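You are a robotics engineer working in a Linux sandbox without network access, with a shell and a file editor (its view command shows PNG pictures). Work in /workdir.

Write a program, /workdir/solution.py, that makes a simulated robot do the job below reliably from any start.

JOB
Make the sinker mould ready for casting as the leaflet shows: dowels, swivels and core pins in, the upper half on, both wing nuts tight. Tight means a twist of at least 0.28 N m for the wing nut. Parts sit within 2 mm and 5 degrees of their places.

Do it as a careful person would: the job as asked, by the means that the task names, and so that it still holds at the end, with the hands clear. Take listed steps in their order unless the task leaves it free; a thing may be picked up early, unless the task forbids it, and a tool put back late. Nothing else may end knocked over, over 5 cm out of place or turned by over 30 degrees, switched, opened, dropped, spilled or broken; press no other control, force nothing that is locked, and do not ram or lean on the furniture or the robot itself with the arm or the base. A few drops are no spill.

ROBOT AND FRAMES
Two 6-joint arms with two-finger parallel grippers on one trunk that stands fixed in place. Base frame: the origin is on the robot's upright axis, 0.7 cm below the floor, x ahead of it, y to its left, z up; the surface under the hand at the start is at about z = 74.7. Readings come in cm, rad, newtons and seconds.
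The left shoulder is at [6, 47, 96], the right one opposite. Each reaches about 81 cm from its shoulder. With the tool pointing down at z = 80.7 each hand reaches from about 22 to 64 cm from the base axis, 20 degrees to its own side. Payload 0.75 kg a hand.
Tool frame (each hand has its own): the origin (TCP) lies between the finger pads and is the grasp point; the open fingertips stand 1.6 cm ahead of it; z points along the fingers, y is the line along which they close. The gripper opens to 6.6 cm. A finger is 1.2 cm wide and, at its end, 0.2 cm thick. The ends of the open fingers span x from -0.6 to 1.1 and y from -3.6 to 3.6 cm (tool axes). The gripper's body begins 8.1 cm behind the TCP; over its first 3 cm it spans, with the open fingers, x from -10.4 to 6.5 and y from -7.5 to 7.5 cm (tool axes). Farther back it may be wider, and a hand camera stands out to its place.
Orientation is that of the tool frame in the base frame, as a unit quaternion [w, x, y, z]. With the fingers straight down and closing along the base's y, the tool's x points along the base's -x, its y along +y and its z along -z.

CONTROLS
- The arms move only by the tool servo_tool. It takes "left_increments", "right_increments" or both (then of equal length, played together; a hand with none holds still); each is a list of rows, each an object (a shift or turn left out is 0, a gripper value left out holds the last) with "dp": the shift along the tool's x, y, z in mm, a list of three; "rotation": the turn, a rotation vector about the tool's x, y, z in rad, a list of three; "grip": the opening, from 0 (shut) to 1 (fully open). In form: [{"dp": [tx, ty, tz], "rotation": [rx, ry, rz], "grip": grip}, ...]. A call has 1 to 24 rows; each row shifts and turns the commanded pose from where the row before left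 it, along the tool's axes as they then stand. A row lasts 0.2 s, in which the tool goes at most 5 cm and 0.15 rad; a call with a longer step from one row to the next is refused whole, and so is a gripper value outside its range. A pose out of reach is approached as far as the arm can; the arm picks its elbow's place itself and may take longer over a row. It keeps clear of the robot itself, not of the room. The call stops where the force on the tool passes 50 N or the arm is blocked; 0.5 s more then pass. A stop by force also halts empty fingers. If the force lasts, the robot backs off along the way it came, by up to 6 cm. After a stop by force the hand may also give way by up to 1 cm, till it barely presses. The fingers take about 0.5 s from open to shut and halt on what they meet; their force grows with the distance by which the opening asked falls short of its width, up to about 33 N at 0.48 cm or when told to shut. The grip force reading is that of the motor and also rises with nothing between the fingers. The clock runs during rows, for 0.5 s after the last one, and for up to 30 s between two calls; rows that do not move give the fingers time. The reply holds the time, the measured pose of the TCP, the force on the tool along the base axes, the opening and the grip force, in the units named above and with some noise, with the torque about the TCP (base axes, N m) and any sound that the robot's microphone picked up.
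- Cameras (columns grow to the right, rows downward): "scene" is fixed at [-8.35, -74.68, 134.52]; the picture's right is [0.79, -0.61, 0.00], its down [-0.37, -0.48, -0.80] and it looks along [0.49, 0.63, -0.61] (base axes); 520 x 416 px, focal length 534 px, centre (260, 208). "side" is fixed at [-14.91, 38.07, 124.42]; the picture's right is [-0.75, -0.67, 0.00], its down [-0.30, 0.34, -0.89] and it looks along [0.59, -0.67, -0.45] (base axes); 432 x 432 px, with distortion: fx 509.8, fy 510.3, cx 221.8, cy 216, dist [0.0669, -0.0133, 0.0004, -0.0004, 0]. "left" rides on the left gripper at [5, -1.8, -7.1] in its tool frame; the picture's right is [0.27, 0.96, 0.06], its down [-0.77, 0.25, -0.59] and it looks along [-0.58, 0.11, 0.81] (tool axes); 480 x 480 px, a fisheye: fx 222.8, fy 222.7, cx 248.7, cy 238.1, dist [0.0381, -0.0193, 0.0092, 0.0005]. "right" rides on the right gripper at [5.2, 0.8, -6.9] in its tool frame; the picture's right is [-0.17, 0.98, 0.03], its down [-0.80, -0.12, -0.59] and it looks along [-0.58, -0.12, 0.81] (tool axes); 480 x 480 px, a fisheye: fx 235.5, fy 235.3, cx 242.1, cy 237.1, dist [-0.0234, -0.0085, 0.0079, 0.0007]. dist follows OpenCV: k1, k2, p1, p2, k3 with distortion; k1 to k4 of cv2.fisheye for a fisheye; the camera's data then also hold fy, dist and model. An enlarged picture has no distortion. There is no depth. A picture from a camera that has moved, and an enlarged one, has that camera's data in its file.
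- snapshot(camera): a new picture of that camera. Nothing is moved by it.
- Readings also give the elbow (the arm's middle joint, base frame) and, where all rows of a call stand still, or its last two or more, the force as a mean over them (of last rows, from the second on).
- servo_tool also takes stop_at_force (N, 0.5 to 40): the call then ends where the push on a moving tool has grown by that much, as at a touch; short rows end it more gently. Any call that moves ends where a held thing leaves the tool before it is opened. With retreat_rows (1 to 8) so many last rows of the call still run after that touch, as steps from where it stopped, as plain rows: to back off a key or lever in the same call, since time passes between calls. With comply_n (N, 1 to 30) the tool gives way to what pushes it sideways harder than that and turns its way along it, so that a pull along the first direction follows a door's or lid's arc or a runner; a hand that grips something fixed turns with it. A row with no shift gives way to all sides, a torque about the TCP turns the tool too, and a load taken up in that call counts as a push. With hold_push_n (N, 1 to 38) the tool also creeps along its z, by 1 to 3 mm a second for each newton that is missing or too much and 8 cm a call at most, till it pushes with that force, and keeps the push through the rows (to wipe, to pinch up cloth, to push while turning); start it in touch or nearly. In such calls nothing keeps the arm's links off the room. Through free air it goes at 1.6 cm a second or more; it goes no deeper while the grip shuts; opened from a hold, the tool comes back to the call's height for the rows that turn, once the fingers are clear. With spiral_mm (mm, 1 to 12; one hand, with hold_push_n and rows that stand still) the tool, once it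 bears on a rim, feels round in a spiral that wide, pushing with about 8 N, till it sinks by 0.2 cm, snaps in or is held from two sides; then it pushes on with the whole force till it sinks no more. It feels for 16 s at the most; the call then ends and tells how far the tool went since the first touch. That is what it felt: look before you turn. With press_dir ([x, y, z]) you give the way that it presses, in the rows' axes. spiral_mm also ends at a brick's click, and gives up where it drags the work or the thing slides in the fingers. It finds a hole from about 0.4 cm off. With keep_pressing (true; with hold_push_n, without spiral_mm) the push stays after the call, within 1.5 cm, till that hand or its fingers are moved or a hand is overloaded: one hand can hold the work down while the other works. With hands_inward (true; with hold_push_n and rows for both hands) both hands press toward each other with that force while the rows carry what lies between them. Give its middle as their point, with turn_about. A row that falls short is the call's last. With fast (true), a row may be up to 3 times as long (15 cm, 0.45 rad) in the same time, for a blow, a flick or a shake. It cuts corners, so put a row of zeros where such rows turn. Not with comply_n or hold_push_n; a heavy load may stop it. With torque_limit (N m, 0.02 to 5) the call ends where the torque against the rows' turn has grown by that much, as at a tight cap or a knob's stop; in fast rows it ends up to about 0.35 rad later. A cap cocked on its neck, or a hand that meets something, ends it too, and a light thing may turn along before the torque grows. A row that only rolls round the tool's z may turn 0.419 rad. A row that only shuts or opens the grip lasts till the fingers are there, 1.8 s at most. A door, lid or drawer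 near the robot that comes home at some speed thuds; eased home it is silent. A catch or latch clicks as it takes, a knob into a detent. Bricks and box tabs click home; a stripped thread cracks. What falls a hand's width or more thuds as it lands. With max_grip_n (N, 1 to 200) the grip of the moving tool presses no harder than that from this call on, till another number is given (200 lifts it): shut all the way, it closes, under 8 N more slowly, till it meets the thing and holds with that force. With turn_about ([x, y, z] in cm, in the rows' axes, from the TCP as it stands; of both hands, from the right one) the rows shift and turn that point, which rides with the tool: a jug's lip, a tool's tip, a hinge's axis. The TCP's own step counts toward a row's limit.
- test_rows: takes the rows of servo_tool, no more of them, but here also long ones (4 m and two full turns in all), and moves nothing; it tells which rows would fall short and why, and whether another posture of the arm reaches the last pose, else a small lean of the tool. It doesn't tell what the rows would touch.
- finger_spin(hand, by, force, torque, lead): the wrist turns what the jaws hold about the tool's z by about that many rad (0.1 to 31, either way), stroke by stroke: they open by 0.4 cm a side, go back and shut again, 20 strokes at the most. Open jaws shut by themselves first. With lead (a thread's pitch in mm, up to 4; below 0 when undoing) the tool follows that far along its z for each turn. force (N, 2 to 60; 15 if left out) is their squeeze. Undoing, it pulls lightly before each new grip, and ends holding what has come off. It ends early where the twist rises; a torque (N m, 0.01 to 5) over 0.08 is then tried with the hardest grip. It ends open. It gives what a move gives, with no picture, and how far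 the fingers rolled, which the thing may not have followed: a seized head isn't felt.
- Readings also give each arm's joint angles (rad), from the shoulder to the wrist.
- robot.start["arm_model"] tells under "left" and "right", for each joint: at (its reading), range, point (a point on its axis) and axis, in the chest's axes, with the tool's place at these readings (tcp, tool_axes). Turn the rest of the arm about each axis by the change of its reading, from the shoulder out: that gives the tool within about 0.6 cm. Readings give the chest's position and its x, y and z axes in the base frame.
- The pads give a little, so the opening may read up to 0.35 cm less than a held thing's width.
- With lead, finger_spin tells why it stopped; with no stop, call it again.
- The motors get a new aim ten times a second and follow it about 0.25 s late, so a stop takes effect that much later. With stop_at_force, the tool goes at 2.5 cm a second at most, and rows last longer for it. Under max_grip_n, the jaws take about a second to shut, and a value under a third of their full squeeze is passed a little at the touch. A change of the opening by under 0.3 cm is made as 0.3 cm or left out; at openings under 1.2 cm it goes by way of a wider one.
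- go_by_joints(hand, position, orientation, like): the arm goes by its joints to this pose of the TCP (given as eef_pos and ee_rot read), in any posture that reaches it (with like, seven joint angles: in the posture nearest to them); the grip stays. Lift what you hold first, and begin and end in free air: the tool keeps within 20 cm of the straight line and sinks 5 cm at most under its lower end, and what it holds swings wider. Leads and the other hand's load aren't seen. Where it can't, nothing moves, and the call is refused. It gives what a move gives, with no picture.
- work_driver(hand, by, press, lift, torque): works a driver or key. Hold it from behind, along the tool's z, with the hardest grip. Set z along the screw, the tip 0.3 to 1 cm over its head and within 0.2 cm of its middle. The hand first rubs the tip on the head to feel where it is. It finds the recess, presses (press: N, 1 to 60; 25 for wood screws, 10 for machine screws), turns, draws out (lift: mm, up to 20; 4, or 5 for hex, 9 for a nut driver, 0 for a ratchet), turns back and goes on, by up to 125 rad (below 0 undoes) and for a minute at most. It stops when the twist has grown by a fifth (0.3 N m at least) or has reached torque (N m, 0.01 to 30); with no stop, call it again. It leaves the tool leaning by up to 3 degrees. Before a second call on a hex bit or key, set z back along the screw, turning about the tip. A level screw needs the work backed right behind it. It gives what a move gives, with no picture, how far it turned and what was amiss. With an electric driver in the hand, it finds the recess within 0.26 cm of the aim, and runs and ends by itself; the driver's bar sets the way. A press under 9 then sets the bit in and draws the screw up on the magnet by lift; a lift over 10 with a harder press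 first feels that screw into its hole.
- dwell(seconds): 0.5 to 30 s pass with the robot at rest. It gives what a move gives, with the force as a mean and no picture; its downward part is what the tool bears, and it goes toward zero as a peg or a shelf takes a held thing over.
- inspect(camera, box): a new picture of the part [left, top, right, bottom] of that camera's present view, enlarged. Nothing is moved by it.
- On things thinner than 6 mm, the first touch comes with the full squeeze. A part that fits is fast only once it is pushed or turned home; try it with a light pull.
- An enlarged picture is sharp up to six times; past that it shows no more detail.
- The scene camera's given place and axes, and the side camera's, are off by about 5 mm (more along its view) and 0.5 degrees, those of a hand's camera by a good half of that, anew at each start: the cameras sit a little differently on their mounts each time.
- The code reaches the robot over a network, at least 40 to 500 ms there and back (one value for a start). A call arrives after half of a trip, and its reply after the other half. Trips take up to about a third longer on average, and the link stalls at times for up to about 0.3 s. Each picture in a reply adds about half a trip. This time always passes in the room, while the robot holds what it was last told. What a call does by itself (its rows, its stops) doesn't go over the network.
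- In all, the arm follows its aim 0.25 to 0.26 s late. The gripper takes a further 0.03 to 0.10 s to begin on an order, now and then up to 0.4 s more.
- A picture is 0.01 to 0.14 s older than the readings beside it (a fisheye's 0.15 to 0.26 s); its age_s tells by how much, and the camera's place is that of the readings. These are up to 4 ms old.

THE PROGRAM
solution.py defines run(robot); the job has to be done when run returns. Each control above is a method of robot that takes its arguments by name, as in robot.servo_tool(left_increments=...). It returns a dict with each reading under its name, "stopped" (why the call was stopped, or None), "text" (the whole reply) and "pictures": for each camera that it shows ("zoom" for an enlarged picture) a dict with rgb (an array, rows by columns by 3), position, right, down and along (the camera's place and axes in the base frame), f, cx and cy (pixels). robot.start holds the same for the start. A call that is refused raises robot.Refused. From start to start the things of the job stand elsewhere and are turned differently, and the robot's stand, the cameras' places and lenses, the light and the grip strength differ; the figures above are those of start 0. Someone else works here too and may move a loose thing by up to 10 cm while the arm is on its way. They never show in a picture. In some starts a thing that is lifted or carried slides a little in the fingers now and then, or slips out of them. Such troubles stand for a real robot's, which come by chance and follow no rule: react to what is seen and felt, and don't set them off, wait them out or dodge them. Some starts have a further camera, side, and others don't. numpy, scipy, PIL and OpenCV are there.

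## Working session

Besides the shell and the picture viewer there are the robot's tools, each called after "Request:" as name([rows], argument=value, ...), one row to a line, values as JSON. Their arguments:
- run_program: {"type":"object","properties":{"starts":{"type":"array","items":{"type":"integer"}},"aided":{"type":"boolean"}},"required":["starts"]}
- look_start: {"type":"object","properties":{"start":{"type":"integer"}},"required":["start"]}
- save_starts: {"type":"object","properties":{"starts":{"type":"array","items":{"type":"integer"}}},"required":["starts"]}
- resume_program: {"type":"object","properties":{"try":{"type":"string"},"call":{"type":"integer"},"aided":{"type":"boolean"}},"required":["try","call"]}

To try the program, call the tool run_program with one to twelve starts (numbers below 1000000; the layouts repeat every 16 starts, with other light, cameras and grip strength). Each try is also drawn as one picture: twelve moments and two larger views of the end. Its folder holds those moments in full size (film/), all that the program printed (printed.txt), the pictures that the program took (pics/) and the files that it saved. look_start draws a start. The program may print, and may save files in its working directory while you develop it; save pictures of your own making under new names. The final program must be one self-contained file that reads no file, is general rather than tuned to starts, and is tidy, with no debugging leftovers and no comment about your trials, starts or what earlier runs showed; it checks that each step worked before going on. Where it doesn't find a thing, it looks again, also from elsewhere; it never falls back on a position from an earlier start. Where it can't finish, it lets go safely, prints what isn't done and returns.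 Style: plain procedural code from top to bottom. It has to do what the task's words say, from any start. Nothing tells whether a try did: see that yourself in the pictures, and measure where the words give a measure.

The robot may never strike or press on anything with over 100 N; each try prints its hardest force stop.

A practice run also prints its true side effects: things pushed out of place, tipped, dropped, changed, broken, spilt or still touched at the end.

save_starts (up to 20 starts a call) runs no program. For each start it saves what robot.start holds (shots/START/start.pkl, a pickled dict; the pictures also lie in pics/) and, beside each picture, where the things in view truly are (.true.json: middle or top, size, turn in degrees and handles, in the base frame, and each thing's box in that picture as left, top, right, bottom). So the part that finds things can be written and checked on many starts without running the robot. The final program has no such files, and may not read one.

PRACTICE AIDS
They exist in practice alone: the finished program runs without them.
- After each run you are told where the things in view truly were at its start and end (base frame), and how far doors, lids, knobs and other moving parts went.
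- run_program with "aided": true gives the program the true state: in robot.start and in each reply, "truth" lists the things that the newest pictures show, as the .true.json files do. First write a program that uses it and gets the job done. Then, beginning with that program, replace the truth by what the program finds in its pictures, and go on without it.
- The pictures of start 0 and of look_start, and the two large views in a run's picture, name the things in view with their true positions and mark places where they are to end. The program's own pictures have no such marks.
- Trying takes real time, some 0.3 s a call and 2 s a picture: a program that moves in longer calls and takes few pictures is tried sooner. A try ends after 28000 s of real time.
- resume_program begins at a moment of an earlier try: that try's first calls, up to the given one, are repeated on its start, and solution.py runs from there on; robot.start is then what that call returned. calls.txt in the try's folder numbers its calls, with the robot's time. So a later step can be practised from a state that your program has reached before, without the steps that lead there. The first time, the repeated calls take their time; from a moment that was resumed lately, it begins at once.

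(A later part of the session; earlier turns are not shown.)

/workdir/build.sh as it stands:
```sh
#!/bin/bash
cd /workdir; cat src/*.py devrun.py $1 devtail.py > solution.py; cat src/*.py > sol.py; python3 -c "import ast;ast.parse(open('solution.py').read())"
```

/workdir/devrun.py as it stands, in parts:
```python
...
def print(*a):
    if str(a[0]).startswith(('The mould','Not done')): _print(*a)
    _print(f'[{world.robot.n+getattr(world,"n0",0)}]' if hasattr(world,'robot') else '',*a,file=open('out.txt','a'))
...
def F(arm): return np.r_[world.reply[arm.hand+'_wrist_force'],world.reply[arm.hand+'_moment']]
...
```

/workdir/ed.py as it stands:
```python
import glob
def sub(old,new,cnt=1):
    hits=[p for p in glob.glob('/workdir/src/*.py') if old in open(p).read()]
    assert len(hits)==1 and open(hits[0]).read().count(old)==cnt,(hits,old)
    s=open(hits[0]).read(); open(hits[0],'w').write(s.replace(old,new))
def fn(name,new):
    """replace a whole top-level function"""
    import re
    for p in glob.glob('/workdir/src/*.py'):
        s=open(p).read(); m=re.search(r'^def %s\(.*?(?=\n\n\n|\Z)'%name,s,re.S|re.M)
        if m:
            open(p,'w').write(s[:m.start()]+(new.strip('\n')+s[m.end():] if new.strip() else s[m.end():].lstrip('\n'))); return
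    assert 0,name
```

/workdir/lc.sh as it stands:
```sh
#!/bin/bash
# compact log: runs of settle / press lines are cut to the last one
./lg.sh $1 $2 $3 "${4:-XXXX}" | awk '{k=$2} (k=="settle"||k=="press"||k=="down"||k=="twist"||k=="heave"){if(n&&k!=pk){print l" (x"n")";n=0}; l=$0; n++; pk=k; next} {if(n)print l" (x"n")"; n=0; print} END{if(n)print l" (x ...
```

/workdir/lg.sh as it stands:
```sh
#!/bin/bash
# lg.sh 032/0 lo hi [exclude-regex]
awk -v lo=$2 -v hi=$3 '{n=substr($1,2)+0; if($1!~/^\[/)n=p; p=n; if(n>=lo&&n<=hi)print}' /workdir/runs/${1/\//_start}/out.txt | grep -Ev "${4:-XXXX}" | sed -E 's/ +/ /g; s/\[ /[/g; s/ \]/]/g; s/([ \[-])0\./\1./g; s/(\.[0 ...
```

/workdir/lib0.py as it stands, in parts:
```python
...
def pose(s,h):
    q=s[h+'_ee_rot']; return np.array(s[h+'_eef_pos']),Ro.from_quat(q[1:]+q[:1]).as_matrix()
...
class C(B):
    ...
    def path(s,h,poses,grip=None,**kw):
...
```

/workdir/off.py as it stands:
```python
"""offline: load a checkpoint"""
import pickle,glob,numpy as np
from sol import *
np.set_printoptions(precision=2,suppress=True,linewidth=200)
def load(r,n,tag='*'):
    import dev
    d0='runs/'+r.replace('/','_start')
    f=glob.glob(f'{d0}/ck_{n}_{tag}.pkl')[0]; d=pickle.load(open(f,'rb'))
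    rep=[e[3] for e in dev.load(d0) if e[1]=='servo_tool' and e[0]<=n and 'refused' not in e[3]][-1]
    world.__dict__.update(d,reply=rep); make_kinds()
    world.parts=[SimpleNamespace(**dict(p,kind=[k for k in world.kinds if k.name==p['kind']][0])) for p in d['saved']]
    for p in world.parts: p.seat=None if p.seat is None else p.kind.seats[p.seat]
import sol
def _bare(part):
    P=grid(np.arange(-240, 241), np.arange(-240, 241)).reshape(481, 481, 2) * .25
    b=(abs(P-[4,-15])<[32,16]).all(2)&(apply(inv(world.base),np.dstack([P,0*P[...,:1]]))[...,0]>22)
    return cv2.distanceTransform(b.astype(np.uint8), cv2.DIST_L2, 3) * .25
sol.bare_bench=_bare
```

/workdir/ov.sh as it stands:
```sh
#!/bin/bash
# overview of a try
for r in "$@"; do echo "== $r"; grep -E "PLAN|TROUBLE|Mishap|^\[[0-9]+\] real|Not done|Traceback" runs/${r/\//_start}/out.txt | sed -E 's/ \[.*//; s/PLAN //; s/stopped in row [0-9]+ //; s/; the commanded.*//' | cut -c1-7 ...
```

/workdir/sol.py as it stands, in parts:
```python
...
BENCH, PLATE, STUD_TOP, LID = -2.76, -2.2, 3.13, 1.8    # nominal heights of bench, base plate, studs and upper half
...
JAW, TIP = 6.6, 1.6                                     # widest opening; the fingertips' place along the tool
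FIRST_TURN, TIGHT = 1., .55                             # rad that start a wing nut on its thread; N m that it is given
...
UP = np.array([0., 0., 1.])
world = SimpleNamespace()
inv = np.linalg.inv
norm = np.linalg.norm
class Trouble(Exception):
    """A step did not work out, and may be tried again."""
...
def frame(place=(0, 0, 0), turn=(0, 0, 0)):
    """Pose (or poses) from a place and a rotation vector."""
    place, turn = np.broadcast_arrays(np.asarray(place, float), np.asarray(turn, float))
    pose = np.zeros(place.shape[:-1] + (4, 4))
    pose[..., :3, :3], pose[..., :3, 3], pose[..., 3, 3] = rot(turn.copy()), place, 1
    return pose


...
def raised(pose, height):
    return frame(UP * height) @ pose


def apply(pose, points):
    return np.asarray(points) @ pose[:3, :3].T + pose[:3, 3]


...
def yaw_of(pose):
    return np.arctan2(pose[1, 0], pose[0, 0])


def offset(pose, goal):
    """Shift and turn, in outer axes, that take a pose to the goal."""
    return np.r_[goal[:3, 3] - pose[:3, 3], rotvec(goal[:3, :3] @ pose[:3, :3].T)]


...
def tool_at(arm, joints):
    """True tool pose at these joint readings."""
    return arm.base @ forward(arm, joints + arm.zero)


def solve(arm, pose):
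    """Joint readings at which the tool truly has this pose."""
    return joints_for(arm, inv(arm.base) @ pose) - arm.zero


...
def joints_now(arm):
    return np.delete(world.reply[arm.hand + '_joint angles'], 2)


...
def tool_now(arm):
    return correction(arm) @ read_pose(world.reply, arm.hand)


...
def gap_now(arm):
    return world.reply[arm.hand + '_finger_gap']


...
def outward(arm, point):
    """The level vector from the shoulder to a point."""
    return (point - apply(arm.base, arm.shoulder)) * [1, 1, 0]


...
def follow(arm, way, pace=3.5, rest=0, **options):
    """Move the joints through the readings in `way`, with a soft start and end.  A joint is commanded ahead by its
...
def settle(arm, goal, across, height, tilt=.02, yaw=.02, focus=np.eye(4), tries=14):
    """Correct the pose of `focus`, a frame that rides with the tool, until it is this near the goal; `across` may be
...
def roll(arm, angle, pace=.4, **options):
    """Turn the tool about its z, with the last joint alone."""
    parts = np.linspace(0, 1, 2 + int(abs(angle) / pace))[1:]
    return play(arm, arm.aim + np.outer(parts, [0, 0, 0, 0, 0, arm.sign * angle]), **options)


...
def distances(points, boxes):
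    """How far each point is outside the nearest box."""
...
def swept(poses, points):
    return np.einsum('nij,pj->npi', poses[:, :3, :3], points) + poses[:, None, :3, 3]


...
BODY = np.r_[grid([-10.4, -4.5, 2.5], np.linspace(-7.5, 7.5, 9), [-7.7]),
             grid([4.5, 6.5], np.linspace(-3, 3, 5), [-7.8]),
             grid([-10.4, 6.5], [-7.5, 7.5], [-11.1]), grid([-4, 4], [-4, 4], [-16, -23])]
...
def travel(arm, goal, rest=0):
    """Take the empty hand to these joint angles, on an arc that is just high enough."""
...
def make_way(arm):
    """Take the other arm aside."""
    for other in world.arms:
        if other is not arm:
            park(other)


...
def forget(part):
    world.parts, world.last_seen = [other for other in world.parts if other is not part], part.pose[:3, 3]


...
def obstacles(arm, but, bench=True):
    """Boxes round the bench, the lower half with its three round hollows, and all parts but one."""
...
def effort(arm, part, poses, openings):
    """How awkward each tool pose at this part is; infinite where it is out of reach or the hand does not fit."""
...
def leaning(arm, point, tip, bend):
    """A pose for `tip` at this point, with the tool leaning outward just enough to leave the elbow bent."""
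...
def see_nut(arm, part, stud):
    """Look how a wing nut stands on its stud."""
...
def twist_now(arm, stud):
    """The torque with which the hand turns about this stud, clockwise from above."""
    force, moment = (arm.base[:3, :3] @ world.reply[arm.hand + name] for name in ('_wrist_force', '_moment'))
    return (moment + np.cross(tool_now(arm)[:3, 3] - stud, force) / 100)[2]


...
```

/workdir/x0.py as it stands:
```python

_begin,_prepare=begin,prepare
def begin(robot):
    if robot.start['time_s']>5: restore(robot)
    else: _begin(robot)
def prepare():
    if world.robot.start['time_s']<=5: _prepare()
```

```bash
cd /workdir && ./ov.sh 047/104 047/108; ./lc.sh 047/104 330 420 "mould|convey|settle" | cut -c1-150 | head -30; ./lg.sh 047/108 600 819 | grep -E "twist|STOP|rolled" | cut -c1-130 | grep -B1 -E "twist|STOP"; ls runs/047_start104 | grep ck_ | sort -t_ -k2 -n | head -20 | tr '\n' ' '
```

```text
== 047/104
[120] dowel left 0.19 final 0.75 | [239] dowel right 0.19 final 0.75 | [302] swivel right 0.29 final 4.2 | [333] swivel left 0.32 final 4.2 | [365] swivel left 0.59 final 4.2 | [400] Mishap: no hand can bring the swivel to its place | (x2) [574] Not done: no loose swivel is to be seen | [575] real 1012 cpu 69 | 
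== 047/108
[114] dowel right 0.09 final 0.77 | [172] dowel left 0.44 final 0.77 | [229] swivel right 0.28 final 4.35 | [286] swivel right 0.4 final 0.86 | [336] swivel right 5.93 relay 0.86 | [356] swivel left 0.62 final 0.86 | [390] core pin right 0.11 final 1.39 | [427] core pin right 0.57 final 1.39 | [463] wing nut left 5.74 relay 0.34 | [517] upper half left 2.78 relay 5.55 | [559] upper half right 1.18 final 5.55 | [596] wing nut right 0.04 final 1.63 | [703] wing nut left 0.36 final 1.63 | [819] real 1640 cpu 161 | 
[333] pinpoint swivel [5.55 -1.778 .002] [.05 -.026 .007 -.004 .005 -.008] .78 13 (T [50.8 -5.1 75.9] 85.0 0)
[333] sits swivel [-. .04 .002 -. .009 -.009]
[333] PLAN swivel left .32 final 4.2 [.94 .71 1.64 -.49 .72 1.65] [.58 1. .94 .55 1.01 -1.26] [-5.6 -1.8]
[336] seen swivel [-9.466 -14.394 -2.228] [.014 .042 -.002 -.001 -.002 -.002] .88
[338] seen swivel [-9.444 -14.389 -2.23] [.021 .005 -.002 . -.003 -.005] .86
[344] gripped 4.05 4.2 [-.048 .009 -.019] [-.071 .014 .038 . -.001 -.005]
[346] held [.015 .022 .048 -.003 .002 .002] .95 .95 4.05 w [-.022 -.002 -.05] (T [39.3 11.0 76.6] 14.0 1)
[349] held [-.048 .002 .017 .004 -.008 .004] .94 .94 4.05 w [.051 .002 .004] (T [51.4 5.9 78.3] -94.0 0)
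[359] release [.016 -.019 .022 .003 -.007 -.001] .0 .7
[365] pinpoint swivel [-5.528 -2.049 -.006] [.009 -.247 -.015 -.001 -.003 .03] .85 12 (T [51.4 6.0 75.9] -93.0 0)
[365] sits swivel [.022 -.231 -.006 -. -.011 .028]
[365] PLAN swivel left .59 final 4.2 [.61 1.02 .89 .43 1.06 -1.13] [.61 1.04 .84 .42 1.1 -1.14] [-5.5 -1.8]
[367] seen swivel [-5.547 -2.028 -.008] [-.019 .021 -.001 -.002 .002 -.002] .77
[369] seen swivel [-5.528 -2.037 -.009] [.02 -.008 -.001 -.001 .001 -.002] .89
[373] gripped 4.05 4.2 [.049 .016 -.047] [-.061 .014 .029 .004 .001 -.]
[375] held [-.001 .013 .003 .004 .011 -.002] .95 .95 4.05 w [.002 .013 -.003] (T [51.4 6.0 78.7] -93.0 1)
[377] held [.025 .009 .027 .005 .001 .003] .96 .96 4.05 w [-.015 .009 -.033] (T [51.5 5.8 78.7] -94.0 0)
[394] release [.011 .071 -.011 .009 .006 .002] .0 1.4
[400] pinpoint swivel [-5.545 -1.739 -.006] [.026 -.024 .033 -.01 -.013 .004] .74 14 (T [51.7 6.0 75.9] -94.0 0)
[400] sits swivel [.005 .079 -.006 -.003 -.009 .005]
[400] Mishap: no hand can bring the swivel to its place
[402] candidate swivel .63
[406] seen swivel [2.693 .692 .416] [.468 .011 -. -. -. -.031] .22
[408] pinpoint swivel [2.224 .681 .416] [. . . . . .] .0 0 (T [50.8 -5.1 75.9] 85.0 0)
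[408] candidate swivel .62
[411] seen swivel [-3.143 .671 .416] [-.087 .019 . -. -. .092] .21
[413] pinpoint swivel [-3.056 .652 .416] [. . . . . .] .0 0 (T [51.7 6.0 75.9] -94.0 0)
[413] candidate swivel .61
[416] seen swivel [1.391 .593 .416] [.506 .036 -. -. -. -.018] .12
[418] pinpoint swivel [.885 .557 .416] [. . . . . .] .0 0 (T [50.8 -5.1 75.9] 85.0 0)
[691] rolled -.98 2.889 [-.048 -.111 -.083] [2.4 3. -.2 -.09 .03 .04] 2.1
[699] STOP stopped in row 10 (right hand): the torque grew by the amount asked; the commanded pose is now the measured one []
[699] rolled -1.06 2.578 [.429 .101 .321] [. .4 .5 -.07 .1 -.01] 2.1
[700] twist 2.712 [.416 .012 .261] [-2.3 -2.2 -2. . -.01 .] -.01 2.1
[701] twist 2.782 [.406 -.001 .266] [.8 .4 -2.9 -.39 .08 .67] .67 2.12
[729] rolled -2.24 -2.892 [-.438 .591 -.098] [6.1 -3. 4.8 -.14 .14 .12] 2.27
[730] STOP stopped in row 2 (left hand): the held thing left the tool; the commanded pose is now the measured one []
--
[743] rolled -1.02 -2.885 [-.467 .545 -.044] [8.5 -4.3 6. -.36 .33 .09] 2.29
[744] STOP stopped in row 2 (left hand): the held thing left the tool; the commanded pose is now the measured one []
--
[778] rolled -1.13 -2.869 [-.49 .6 -.026] [9.1 -6.6 -4.9 -.22 .01 .13] 2.31
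[779] STOP stopped in row 2 (left hand): the held thing left the tool; the commanded pose is now the measured one []
[788] rolled -1.59 -2.89 [-.282 .166 .104] [-4.7 3.9 -1.1 . -.02 .] 2.06
[797] STOP stopped in row 10 (left hand): the torque grew by the amount asked; the commanded pose is now the measured one []
[797] rolled -1.03 -2.67 [-.413 .415 -.102] [3.5 -1.9 .8 -.03 .06 -.02] 2.14
[798] twist -2.817 [-.392 .439 -.05] [-1.6 .8 -.7 -.07 -.09 .08] .09 2.16
[799] twist -2.957 [-.352 .477 -.011] [-.8 .2 .3 -.13 -.04 .05] .05 2.16
[800] STOP stopped in row 2 (left hand): the held thing left the tool; the commanded pose is now the measured one []
[811] STOP stopped in row 11 (left hand): the torque grew by the amount asked; the commanded pose is now the measured one []
[811] rolled -1.11 -2.527 [.089 -.306 .395] [-.1 1.1 .1 .03 .04 -.01] 2.04
[812] twist -2.649 [.103 -.315 .385] [-3.1 1.8 1.4 -.06 .07 .19] .18 2.08
[813] twist -2.745 [.046 -.265 .405] [-1.1 -.1 2.6 -.05 .37 .54] .54 2.25
[814] twist -2.876 [-.012 -.206 .426] [-2.7 2.7 7.6 -.2 .52 .75] .75 2.35
[815] STOP stopped in row 2 (left hand): the held thing left the tool; the commanded pose is now the measured one []
ck_66_cal.pkl ck_120_dow.pkl ck_153_dow.pkl ck_239_dow.pkl ck_275_dow.pkl ck_302_swi.pkl ck_329_swi.pkl ck_333_swi.pkl ck_361_swi.pkl ck_396_swi.pkl ck_400_swi.pkl ck_430_swi.pkl 
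```

```bash
cd /workdir && cat > tmp/e.py <<'E'
import sys; sys.path.insert(0,'/workdir')
from ed import *
fn('tighten','''
def back_off(arm, stud):
    """Roll the jaws back off the wings in small steps.  Tells whether they got clear without meeting the other side."""
    for _ in range(3 + int(max(twist_now(arm, stud), 0) / .2)):
        roll(arm, -.08, .05)
        print('  back', joints_now(arm)[5], F(arm), round(twist_now(arm, stud), 2), gap_now(arm))  #DEV
        if twist_now(arm, stud) < -.13:
            roll(arm, .1, .05)
            return False
    return True


def tighten(arm, part, seat):
    """Run a wing nut down, half a turn a stroke, with the jaws loosely astride its wings, so that the tool may lean.
    Tells whether it came tight, rather than spinning on top of the thread."""
    stud, hub, needed = seat[:3, 3], frame([0, 0, TIP - .4]), TIGHT
    aim = leaning(arm, stud + UP, hub, .65)

    def posture(height):
        joints = solve(arm, raised(aim, part.pose[2, 3] + 1.1 * world.size + height - aim[2, 3]) @ inv(hub))
        return np.r_[joints[:5], joints_now(arm)[5]]

    def astride():
        return norm(offset(tool_at(arm, posture(0)) @ hub, tool_now(arm) @ hub)[:3]) < .85

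    make_way(arm)
    arm.opening = 2.15 * world.size
    travel(arm, posture(2.6), 1)
    for stroke in range(30):
        if not see_nut(arm, part, stud):
            roll(arm, -np.sign(arm.sign * joints_now(arm)[5]))
            if not see_nut(arm, part, stud):
                forget(part)
                raise Trouble('the wing nut is not on its stud')
        if stroke > 6 and part.pose[2, 3] > stud[2] - .6:
            return False
        wing, angle = tool_now(arm)[:3, :3].T @ part.pose[:3, 0], arm.sign * joints_now(arm)[5]
        start = (angle + np.arctan2(wing[1], wing[0]) + 2.9) % np.pi - 2.9
        low = part.pose[2, 3] < LID * world.size + .25
        roll(arm, start - angle)
        follow(arm, np.array([posture(1.3), posture(0)]), 1)
        settle(arm, tool_at(arm, posture(0)) @ hub, .25, .22, .05, .2, hub, 5)
        resists = roll(arm, 2.9 - start, .1 if low else .4, torque_limit=.2) or twist_now(arm, stud) > .2
        print('  rolled', round(start, 2), joints_now(arm)[5], offset(tool_at(arm, posture(0)) @ hub, tool_now(arm) @ hub)[:3], F(arm), gap_now(arm))  #DEV
        while resists and astride() and twist_now(arm, stud) < needed and arm.sign * arm.aim[5] < 2.85:
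            if roll(arm, .15, .05):
                break
            print('  twist', joints_now(arm)[5], offset(tool_at(arm, posture(0)) @ hub, tool_now(arm) @ hub)[:3], F(arm), round(twist_now(arm, stud), 2), gap_now(arm))  #DEV
        tight = low and twist_now(arm, stud) >= needed
        if low and resists:
            tight, needed = back_off(arm, stud) and tight, max(needed - .04, .43)
        elif roll(arm, -.7):
            roll(arm, -.2)
        follow(arm, np.array([posture(1.3), posture(2.6)]), 1.5, 1)
        if tight:
            return True
        part.pose[2, 3] -= .06
    raise Trouble('the wing nut does not come tight')
''')
E
python3 tmp/e.py; ./build.sh x0.py; cat > tmp/p.py <<'E'
import sys; sys.path.insert(0,'/workdir')
from off import *
import glob,os
np.set_printoptions(precision=2,linewidth=250)
sr=sol.stud_room
for r,n,tag in (('047/104',400,'swi'),('047/104',120,'dow'),('045/56',298,'swi'),('044/40',324,'swi')):
    load(r,n,tag); world.failed=[]
    h=[p for p in world.parts if p.kind is world.swivel and p.pose[1,3]>3][0]
    arm=[a for a in world.arms if a.hand=='left'][0]
    print(r,world.size.round(3), h.pose[:3,3], np.degrees(yaw_of(h.pose)), outward(arm,h.pose[:3,3]), norm(outward(arm,h.pose[:3,3])).round(1))
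    sol.stud_room=lambda p,o: 9+0*o
    k=h.kind; P=((h.pose@k.turns)[:,None]@k.grips).reshape(-1,4,4); O=np.resize(k.openings,len(P))
    c=effort(arm,h,P,O); sol.stud_room=sr
    for i in np.argsort(c)[:8]:
        if c[i]<99: print('  ',round(c[i],1), np.resize(k.widths,len(P))[i].round(2), np.degrees(np.arccos(-P[i,2,2])).round(), solve(arm,P[i]), sr(P[i:i+1],O[i:i+1]), apply(inv(P[i]),np.array([-8.5,0,3.13])*world.size), distances(swept(P[i:i+1],BODY),obstacles(arm,h)).min().round(2))
E
python3 tmp/p.py; ./lg.sh 045/56 298 312 | cut -c1-140;  ./lg.sh 044/40 324 342 | cut -c1-140
```

```text
[298] mould [.03 .009 .011 -.002 -.001 .001] .81
[298] pinpoint swivel [-5.542 -1.946 .005] [-.014 -.201 -.037 -.001 -.005 .02] .79 13 ('T', [51.5, 6.0, 75.9], -93.0, 0)
[298] sits swivel [.02 -.124 .005 -. -.012 .023]
[298] PLAN swivel left 12.06 final 4.21 [.68 1.16 .8 -.23 .61 -2.61] [.6 1.08 .88 .79 .94 1.76] [-.8 -1.8]
[301] seen swivel [-4.487 7.919 -2.232] [.062 -.009 -.001 .001 .002 .001] .86
[303] seen swivel [-4.502 7.956 -2.233] [-.015 .037 -.001 .001 .003 .] .87
[304] settle [.015 .108 .05] [.3 -.2 -.2] 1.7
[305] settle [-.113 .104 -.057] [.2 . .2] 2.5
[306] settle [-.057 .012 -.039] [-.2 .1 -.] 5.3
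[307] gripped 4.05 4.21 [.027 .058 -.029] [.094 -.018 .059 .008 .003 -.002]
[309] held [-.028 .003 .024 .007 .007 .004] .95 .95 4.05 w [-. -.008 -.036] ('T', [61.3, 4.1, 76.6], 159.0, 0)
[309] convey [3.7 4.2 4.5 4.5 4.5 4.4 4.5 4.5 4.5 4.5 4.2 3.8]
[324] mould [-.049 .047 -.057 -.001 -.001 -.] .83
[324] pinpoint swivel [5.559 -1.876 -.002] [.05 .014 -.513 -.003 .008 .005] .77 15 ('T', [50.7, -5.1, 75.9], 86.0, 0)
[324] sits swivel [-. -.055 -.002 -.003 .006 .003]
[324] PLAN swivel left 11.8 final 4.21 [.68 1.16 .8 -.23 .6 -2.6] [.6 1.08 .88 .79 .93 1.76] [-.8 -1.8]
[328] seen swivel [-4.522 7.947 -2.231] [.001 -. -.001 .001 .003 .004] .82
[330] seen swivel [-4.506 7.943 -2.232] [.016 -.004 -.001 -. . -.006] .75
[331] settle [.045 -.134 -.234] [-. -.2 -.2] 1.6
[332] settle [-.095 -.147 -.361] [-.3 .2 -.] .5
[333] settle [.073 .044 -.003] [.2 -. -.2] 2.6
[334] gripped 4.06 4.21 [-.05 -.057 -.04] [.004 -.096 .007 .001 -.001 .005]
[336] held [-.008 .012 .044 .01 .005 .006] .95 .95 4.06 w [.017 .015 -.04] ('T', [61.1, 4.3, 76.5], 159.0, 0)
[336] convey [3.8 4.2 4.5 4.5 4.5 4.5 4.5 4.5 4.5 4.5 4.2 3.7]
[340] held [-.025 -.037 .014 .006 .009 .003] .92 .92 4.06 w [-.012 .037 -.027] ('T', [50.9, .2, 78.6], 85.0, 1)
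[341] mould [-.03 .003 -.015 -.001 -.001 -.001] .94
[342] settle [.017 .194 -.041] [.4 -.2 -.1] .8Traceback (most recent call last):
  File "/workdir/tmp/p.py", line 8, in <module>
    h=[p for p in world.parts if p.kind is world.swivel and p.pose[1,3]>3][0]
      ~~~~~~~~~~~~~~~~~~~~~~~~~~~~~~~~~~~~~~~~~~~~~~~~~~~~~~~~~~~~~~~~~~~~^^^
IndexError: list index out of range
```

```bash
cd /workdir && sed -i "s/('047\/104',400,'swi')/('047\/104',396,'swi')/" tmp/p.py && python3 tmp/p.py; ./lc.sh 047/104 400 575 "mould|convey|settle" | cut -c1-110 | tail -75
```

```text
047/104 0.957 [-4.55  7.91 -2.23] 72.6386493541865 [37.95 58.29 -0.  ] 69.5
   10.8 4.2 36.0 [ 0.68  1.16  0.8  -0.22  0.6  -2.6 ] [-0.4] [-3.92 -1.07 -7.98] 0.5
047/104 0.957 [-4.55  7.91 -2.23] 72.6386493541865 [37.95 58.29 -0.  ] 69.5
   10.8 4.2 36.0 [ 0.68  1.16  0.8  -0.22  0.6  -2.6 ] [-0.4] [-3.92 -1.07 -7.98] 0.5
045/56 0.959 [-4.55  7.93 -2.23] 72.670031232035 [38.   58.28 -0.  ] 69.6
   11.5 4.21 36.0 [ 0.68  1.16  0.8  -0.23  0.61 -2.61] [-0.38] [-3.94 -1.12 -7.99] 0.45
044/40 0.958 [-4.52  7.95 -2.23] 72.72177738754753 [38.04 58.2  -0.  ] 69.5
   10.8 4.21 36.0 [ 0.68  1.16  0.8  -0.23  0.6  -2.6 ] [-0.37] [-3.97 -1.1  -8.  ] 0.45
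[400] pinpoint swivel [-5.545 -1.739 -.006] [.026 -.024 .033 -.01 -.013 .004] .74 14 (T [51.7 6.0 75.9] -94.0 
[400] sits swivel [.005 .079 -.006 -.003 -.009 .005]
[400] Mishap: no hand can bring the swivel to its place
[402] candidate swivel .63
[406] seen swivel [2.693 .692 .416] [.468 .011 -. -. -. -.031] .22
[408] pinpoint swivel [2.224 .681 .416] [. . . . . .] .0 0 (T [50.8 -5.1 75.9] 85.0 0)
[408] candidate swivel .62
[411] seen swivel [-3.143 .671 .416] [-.087 .019 . -. -. .092] .21
[413] pinpoint swivel [-3.056 .652 .416] [. . . . . .] .0 0 (T [51.7 6.0 75.9] -94.0 0)
[413] candidate swivel .61
[416] seen swivel [1.391 .593 .416] [.506 .036 -. -. -. -.018] .12
[418] pinpoint swivel [.885 .557 .416] [. . . . . .] .0 0 (T [50.8 -5.1 75.9] 85.0 0)
[418] candidate swivel .56
[421] seen swivel [-1.544 1.116 .416] [.166 -.204 . . -. -.1] .12
[423] pinpoint swivel [-1.71 1.32 .416] [. . . . . .] .0 0 (T [51.7 6.0 75.9] -94.0 0)
[423] candidate swivel .74
[425] seen swivel [-4.538 7.9 -2.225] [.23 -.208 -.001 .001 .003 -.033] .68
[430] pinpoint swivel [-4.568 7.919 -2.157] [.2 -.189 .067 .012 .004 -.031] .81 14 (T [61.2 4.2 73.7] 158.0 0)
[430] Mishap: no hand can bring the swivel to its place
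[432] candidate swivel .6
[436] seen swivel [2.682 .683 .416] [.448 .018 -. -.001 -. -.017] .22
[438] pinpoint swivel [2.234 .665 .416] [. . . . . .] .0 0 (T [50.8 -5.1 75.9] 85.0 0)
[438] candidate swivel .63
[441] seen swivel [-3.138 .682 .416] [-.081 .051 . -. -. .117] .21
[443] pinpoint swivel [-3.057 .632 .416] [. . . . . .] .0 0 (T [51.7 6.0 75.9] -94.0 0)
[443] candidate swivel .62
[446] seen swivel [1.453 .52 .416] [.579 .029 . -. . .081] .09
[448] pinpoint swivel [.874 .491 .416] [. . . . . .] .0 0 (T [50.8 -5.1 75.9] 85.0 0)
[448] candidate swivel .55
[451] seen swivel [-.04 1.564 .416] [.35 -.406 -. . . -.087] .05
[453] pinpoint swivel [-.39 1.97 .416] [. . . . . .] .0 0 (T [51.7 6.0 75.9] -94.0 0)
[491] candidate swivel .5
[493] seen swivel [25.604 -27.379 -2.225] [. . . -. . -.07] .0
[495] pinpoint swivel [25.604 -27.379 -2.225] [. . . . . .] .0 0 (T [50.8 -5.1 75.9] 85.0 0)
[504] candidate swivel .59
[507] seen swivel [2.98 .683 .416] [.649 -.01 -. -.001 . -.055] .22
[509] pinpoint swivel [2.331 .692 .416] [. . . . . .] .0 0 (T [50.8 -5.1 75.9] 85.0 0)
[509] candidate swivel .6
[512] seen swivel [.941 .493 .416] [.218 .097 -. -. .001 .061] .13
[514] pinpoint swivel [.723 .396 .416] [. . . . . .] .0 0 (T [51.7 6.0 75.9] -94.0 0)
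[514] candidate swivel .61
[516] seen swivel [-1.718 1.363 .416] [.111 .171 -. . . .026] .21
[518] pinpoint swivel [-1.828 1.191 .416] [. . . . . .] .0 0 (T [51.7 6.0 75.9] -94.0 0)
[518] candidate swivel .56
[520] seen swivel [-3.14 .787 .416] [-.011 .104 -. .001 . .113] .21
[522] pinpoint swivel [-3.129 .683 .416] [. . . . . .] .0 0 (T [51.7 6.0 75.9] -94.0 0)
[522] candidate swivel .73
[524] seen swivel [-9.204 .876 -1.689] [.531 .015 -. . . .042] .17
[526] pinpoint swivel [-9.735 .861 -1.689] [. . . . . .] .0 0 (T [51.7 6.0 75.9] -94.0 0)
[530] candidate swivel .49
[534] seen swivel [2.834 -.878 .416] [.698 -.265 . .001 -. -.044] .2
[536] pinpoint swivel [2.136 -.613 .416] [. . . . . .] .0 0 (T [50.8 -5.1 75.9] 85.0 0)
[574] Not done: no loose swivel is to be seen
[575] real 1012 cpu 69
```

```bash
cd /workdir && ls && wc -l src/* && cat src/i_plan.py
```

```text
G.pkl
__pycache__
bak
build.sh
calls.py
dev.py
devrun.py
devtail.py
dv.py
e1.py
e2.py
e3.py
e4.py
e5.py
ed.py
final.sh
fits.pkl
fits2.pkl
fr.py
layouts.pkl
lays.py
lc.sh
lg.sh
lib0.py
lint.py
mont.py
off.py
ov.sh
pics
plot.py
rough.pkl
runs
shares.py
shots
show.py
slips.py
sol.py
solution.py
src
start0
t1.py
t10.py
t11.py
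t12.py
t13.py
t14.py
t15.py
t16.py
t17.py
t2.py
t3.py
t4.py
t5.py
t6.py
t7.py
t8.py
t9.py
tmp
tplan.py
tq.py
tr.py
vis0.py
x0.py
x1.py
x2.py
x3.py
x4.py
x5.py
x6.py
x7.py
x8.py
x9.py
   89 src/a_head.py
  239 src/b_arm.py
  165 src/c_see.py
  159 src/d_shapes.py
   75 src/e_room.py
  145 src/f_calib.py
   79 src/g_kinds.py
  177 src/h_survey.py
  166 src/i_plan.py
  170 src/j_hands.py
  257 src/k_put.py
  127 src/l_main.py
 1848 total
# ---------------------------------------------------------------- choosing arm, grip and way

def obstacles(arm, but, bench=True):
    """Boxes round the bench, the lower half with its three round hollows, and all parts but one."""
    fixed = [([-11.6, -5.8, -9], [11.6, 3.2, PLATE]), ([-9.8, -2.8, -9], [9.8, 2.8, -.9]),
             ([-9.8, -2.8, -9], [9.8, -.9, 0]), ([-9.8, 1.15, -9], [9.8, 2.8, 0])]
    fixed += [([-99, -99, -9], [99, 99, BENCH])] * bench
    for end in (-1, 1):
        fixed += [([2.9 * end - 1.85, -2.8, -9], [2.9 * end + 1.85, 2.8, 0]),
                  ([8.32 * end - 1.48, -2.8, -9], [8.32 * end + 1.48, 2.8, 0]),
                  ([2.9 * end - .49, -5.4, -9], [2.9 * end + .49, -3.8, -.74]),
                  ([8.5 * end - .38, -.38, -9], [8.5 * end + .38, .38, STUD_TOP])]
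    return (walls(arm) + [box(np.eye(4), *np.multiply(ends, world.size)) for ends in fixed]
            + [own for part in world.parts if part is not but for own in boxes_of(part)])


def stud_room(poses, openings):
    """How far the tops of the studs stay from the wide upper part of the fingers."""
    x, y, z = np.moveaxis(swept(inv(poses), grid([-8.5, 8.5], [0], [STUD_TOP]) * world.size), -1, 0)
    depth = TIP - z
    return np.max([abs(x) - .42 * depth, abs(y) - openings[:, None] / 2 - .47 * depth, 5 - depth], axis=0).min(1) - .3


def effort(arm, part, poses, openings):
    """How awkward each tool pose at this part is; infinite where it is out of reach or the hand does not fit."""
    costs, good = np.full(len(poses), np.inf), (poses[:, 2, 2] < -.4) & (abs(poses[:, 2, 1]) < .36)
    if good.any():
        good[good] = np.minimum(leeway(solve(arm, poses[good])), leeway(solve(arm, raised(poses[good], 4)))) > 0
    if good.any():
        poses, boxes = poses[good], obstacles(arm, part)
        joints, body = solve(arm, raised(poses, 2)), distances(swept(poses, BODY), boxes).min(1)
        fingers = np.hstack([swept(poses @ frame(np.outer(np.minimum(openings[good], JAW), [0, side / 2, 0])),
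                                   finger(0, side, (0, .5, 1, 1.5, 2.1, 2.8, 3.6, 4.5, 6), 3)) for side in (-1, 1)])
        near = [other for other in boxes if distances(poses[0, :3, 3], [other]) < 7]
        overlap = np.maximum(-np.minimum(distances(fingers, near).min(1) + .04, stud_room(poses, openings[good])), 0)
        costs[good] = (4 * np.maximum(1.05 - joints[:, 2], 0) ** 2 + 40 * np.maximum(joints[:, 1] - 1.03, 0) ** 2
                       + .3 * np.maximum(abs(joints[:, 5]) - 2.3, 0) + 12 * poses[:, 2, 1] ** 2
                       + sum(1.5 * (norm(poses - failed, axis=(1, 2)) < .8) for failed in world.failed)
                       + 2 * np.maximum(.6 - distances(fingers + .7 * UP, near).min(1), 0) ** 2
                       + np.maximum(1 - body, 0) + 8 * (overlap > 0) + 20 * overlap
                       + np.where((overlap < .25) & (body > .16), 0, np.inf))
    return costs


def stations(arm, part, poses, holds, openings, twist=0.):
    """For each hold, the effort and the tool pose of the easiest way to have the part at one of these poses, with
    room to turn it on by `twist`."""
    poses = np.array(poses)[:, None]
    tools, later = (((poses @ spin(2, angle) @ part.kind.turns)[:, :, None] @ holds).reshape(-1, 4, 4)
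                    for angle in (0, twist))
    openings = np.resize(openings, len(tools))
    costs = effort(arm, part, tools, openings)
    if twist:
        costs = np.maximum(costs, effort(arm, part, later, openings))
        costs[abs(solve(arm, later) - solve(arm, tools)).max(1) > 2.5] = np.inf
    best = costs.reshape(-1, len(holds)).argmin(0) * len(holds) + np.arange(len(holds))
    return costs[best], tools[best]


def bulk(kind):
    """Points all through the box round a part."""
    points = np.vstack(kind.solids)
    return grid(*(np.linspace(low, high, 2 + int(high - low)) for low, high in zip(points.min(0), points.max(0))))


def draw_in(arm, part, pose):
    """The upper half is too heavy to lift far from the shoulder.  Gives the effort of first drawing it nearer over
    the bench, and the best direction for that."""
    away = outward(arm, pose[:3, 3])
    excess = norm(away) - 54 / world.size
    if part.kind is not world.lid or excess < -4:
        return 0., -unit(away)
    options = []
    for angle in np.radians([0, -20, 20, -40, 40, -55, 55]):
        way, length = apply(spin(2, angle), -unit(away)), (excess + 4) / np.cos(angle)
        points = apply(pose, bulk(part.kind) + .3 * UP) + np.linspace(.2, 1, 5)[:, None, None] * length * way
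        room = distances(points, obstacles(arm, part, bench=False)).min()
        options.append((.15 * length + min(length / 4, 1) * (np.clip(1.2 - room, 0, 1.2) + 3 * (room < 0)), way))
    return min(options, key=lambda option: option[0])


def free_poses(part):
    """Poses on bare spots of the bench, where a part can be put down to be taken anew.  A fallen wing nut may be set
    on the edge of its foot, from where it rights itself."""
    kind, room, poses = part.kind, bare_bench(part), []
    spots = grid(np.arange(-12, 13, 2), np.arange(-12, 13, 2), [0])
    rests = kind.rests[:1]
    if abs(part.pose[2, 2]) < .7:
        rests = rests + kind.fallen[:1] + [raised(spin(0, .5), .42 * world.size)] * (kind is world.nut)
    taken = [box(np.eye(4), [-12.5, -7, -9], [12.5, 99, 9]), *obstacles(world.arms[0], part, bench=False)]
    for wanted in apply(world.base, [[30, 0, 0], [31, 11, 0], [31, -11, 0], [36, 22, 0], [36, -22, 0]]):
        for rest in (headings(360, 30)[:, None] @ rests).reshape(-1, 4, 4):
            options = frame(spots + [*wanted[:2], BENCH * world.size]) @ rest
            points = swept(options, bulk(kind))
            cells = np.clip(points * 4 + 240.5, 0, 480).astype(int)
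            clear = np.minimum(room[cells[..., 0], cells[..., 1]], distances(points, taken)).min(1)
            best = np.argmax(8 * np.minimum(clear, 2.8) - norm(spots, axis=1))
            if clear[best] > 1.4:
                poses.append(options[best])
    return poses


def reaching(part, pose, grips):
    """Efforts and tool poses, by arm and grip, for having a part that lies at this pose."""
    return map(np.array, zip(*(stations(arm, part, [pose], grips, part.kind.openings) for arm in world.arms)))


def taking(part, pose):
    """Efforts and tool poses, by arm and grip, for lifting a part from this pose."""
    costs, tools = reaching(part, pose, part.kind.grips)
    return costs + part.kind.costs + [[draw_in(arm, part, pose)[0]] for arm in world.arms], tools


def seating(part, seat):
    """Efforts and tool poses, by arm and grip, for having a part at its seat, which takes an exact grip."""
    kind = part.kind
    poses, twist = (seat @ headings(180, 15), -FIRST_TURN) if kind is world.nut else ([raised(seat, kind.drop)], 0.)
    costs, tools = map(np.array, zip(*(stations(arm, part, poses, kind.holds, kind.widths + .5, twist)
                                       for arm in world.arms)))
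    return costs + 4 * np.maximum(kind.costs - 1.7, 0), tools


def plan(part, seat, aside=False):
    """The first leg of the easiest way to the seat, which may lead over bare spots where the part is taken anew."""
    kind = part.kind
    lifting, starts = taking(part, part.pose)
    ahead, ends = (column[None] for column in seating(part, seat))
    if lifting.min() < np.inf and (aside or (lifting + ahead).min() > lifting.min() + RELAY):
        spots = free_poses(part) or [part.pose]
        putting, tools = map(np.array, zip(*(reaching(part, pose, kind.holds) for pose in spots)))
        again = np.array([taking(part, pose)[0] for pose in spots])
        final, ends = ahead, np.r_[ends, tools]
        for _ in range(2):
            ahead = np.r_[final, putting + RELAY + (again + ahead.min(0)).min((1, 2))[:, None, None]]
        ahead[0] += np.inf if aside else 0
    totals = lifting + ahead
    if totals.min() == np.inf:
        forget(part)
        raise Trouble(f'no hand can bring the {kind.name} to its place')
    end, side, grip = np.unravel_index(totals.argmin(), totals.shape)
    print('PLAN', kind.name, world.arms[side].hand, totals.min().round(2), 'final' if end == 0 else 'relay', kind.widths[grip].round(2), solve(world.arms[side], starts[side, grip]).round(2), solve(world.arms[side], ends[end, side, grip]).round(2), ends[end, side, grip][:2, 3].round(1))  #DEV
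    return SimpleNamespace(arm=world.arms[side], hold=kind.holds[grip], width=kind.widths[grip], final=end == 0,
                           opening=kind.openings[grip], start=starts[side, grip], end=ends[end, side, grip])


def loose(kind):
    return [part for part in world.parts if part.kind is kind and part.seat is None]


def empty_seats(kind):
    return [seat for seat in kind.seats if not any(part.seat is seat for part in world.parts)]


def pair_up(kind):
    """The loose part and the empty seat to do next, such that the others are left easy too.  A part that lies on the
    mould comes first."""
    parts = [part for part in loose(kind) if floor(part.pose[:3, 3]) > BENCH * world.size] or loose(kind)
    seats = empty_seats(kind)
    at_seats = [seating(parts[0], seat)[0] for seat in seats]
    costs = np.minimum([[(lifting + cost).min() for cost in at_seats]
                        for lifting in (taking(part, part.pose)[0] for part in parts)], 4)
    costs += np.minimum(np.min(at_seats, axis=(1, 2)), 9) / 100
    row, column = min(zip(*linear_sum_assignment(costs)), key=lambda pair: costs[pair])
    return parts[row], seats[column]
```

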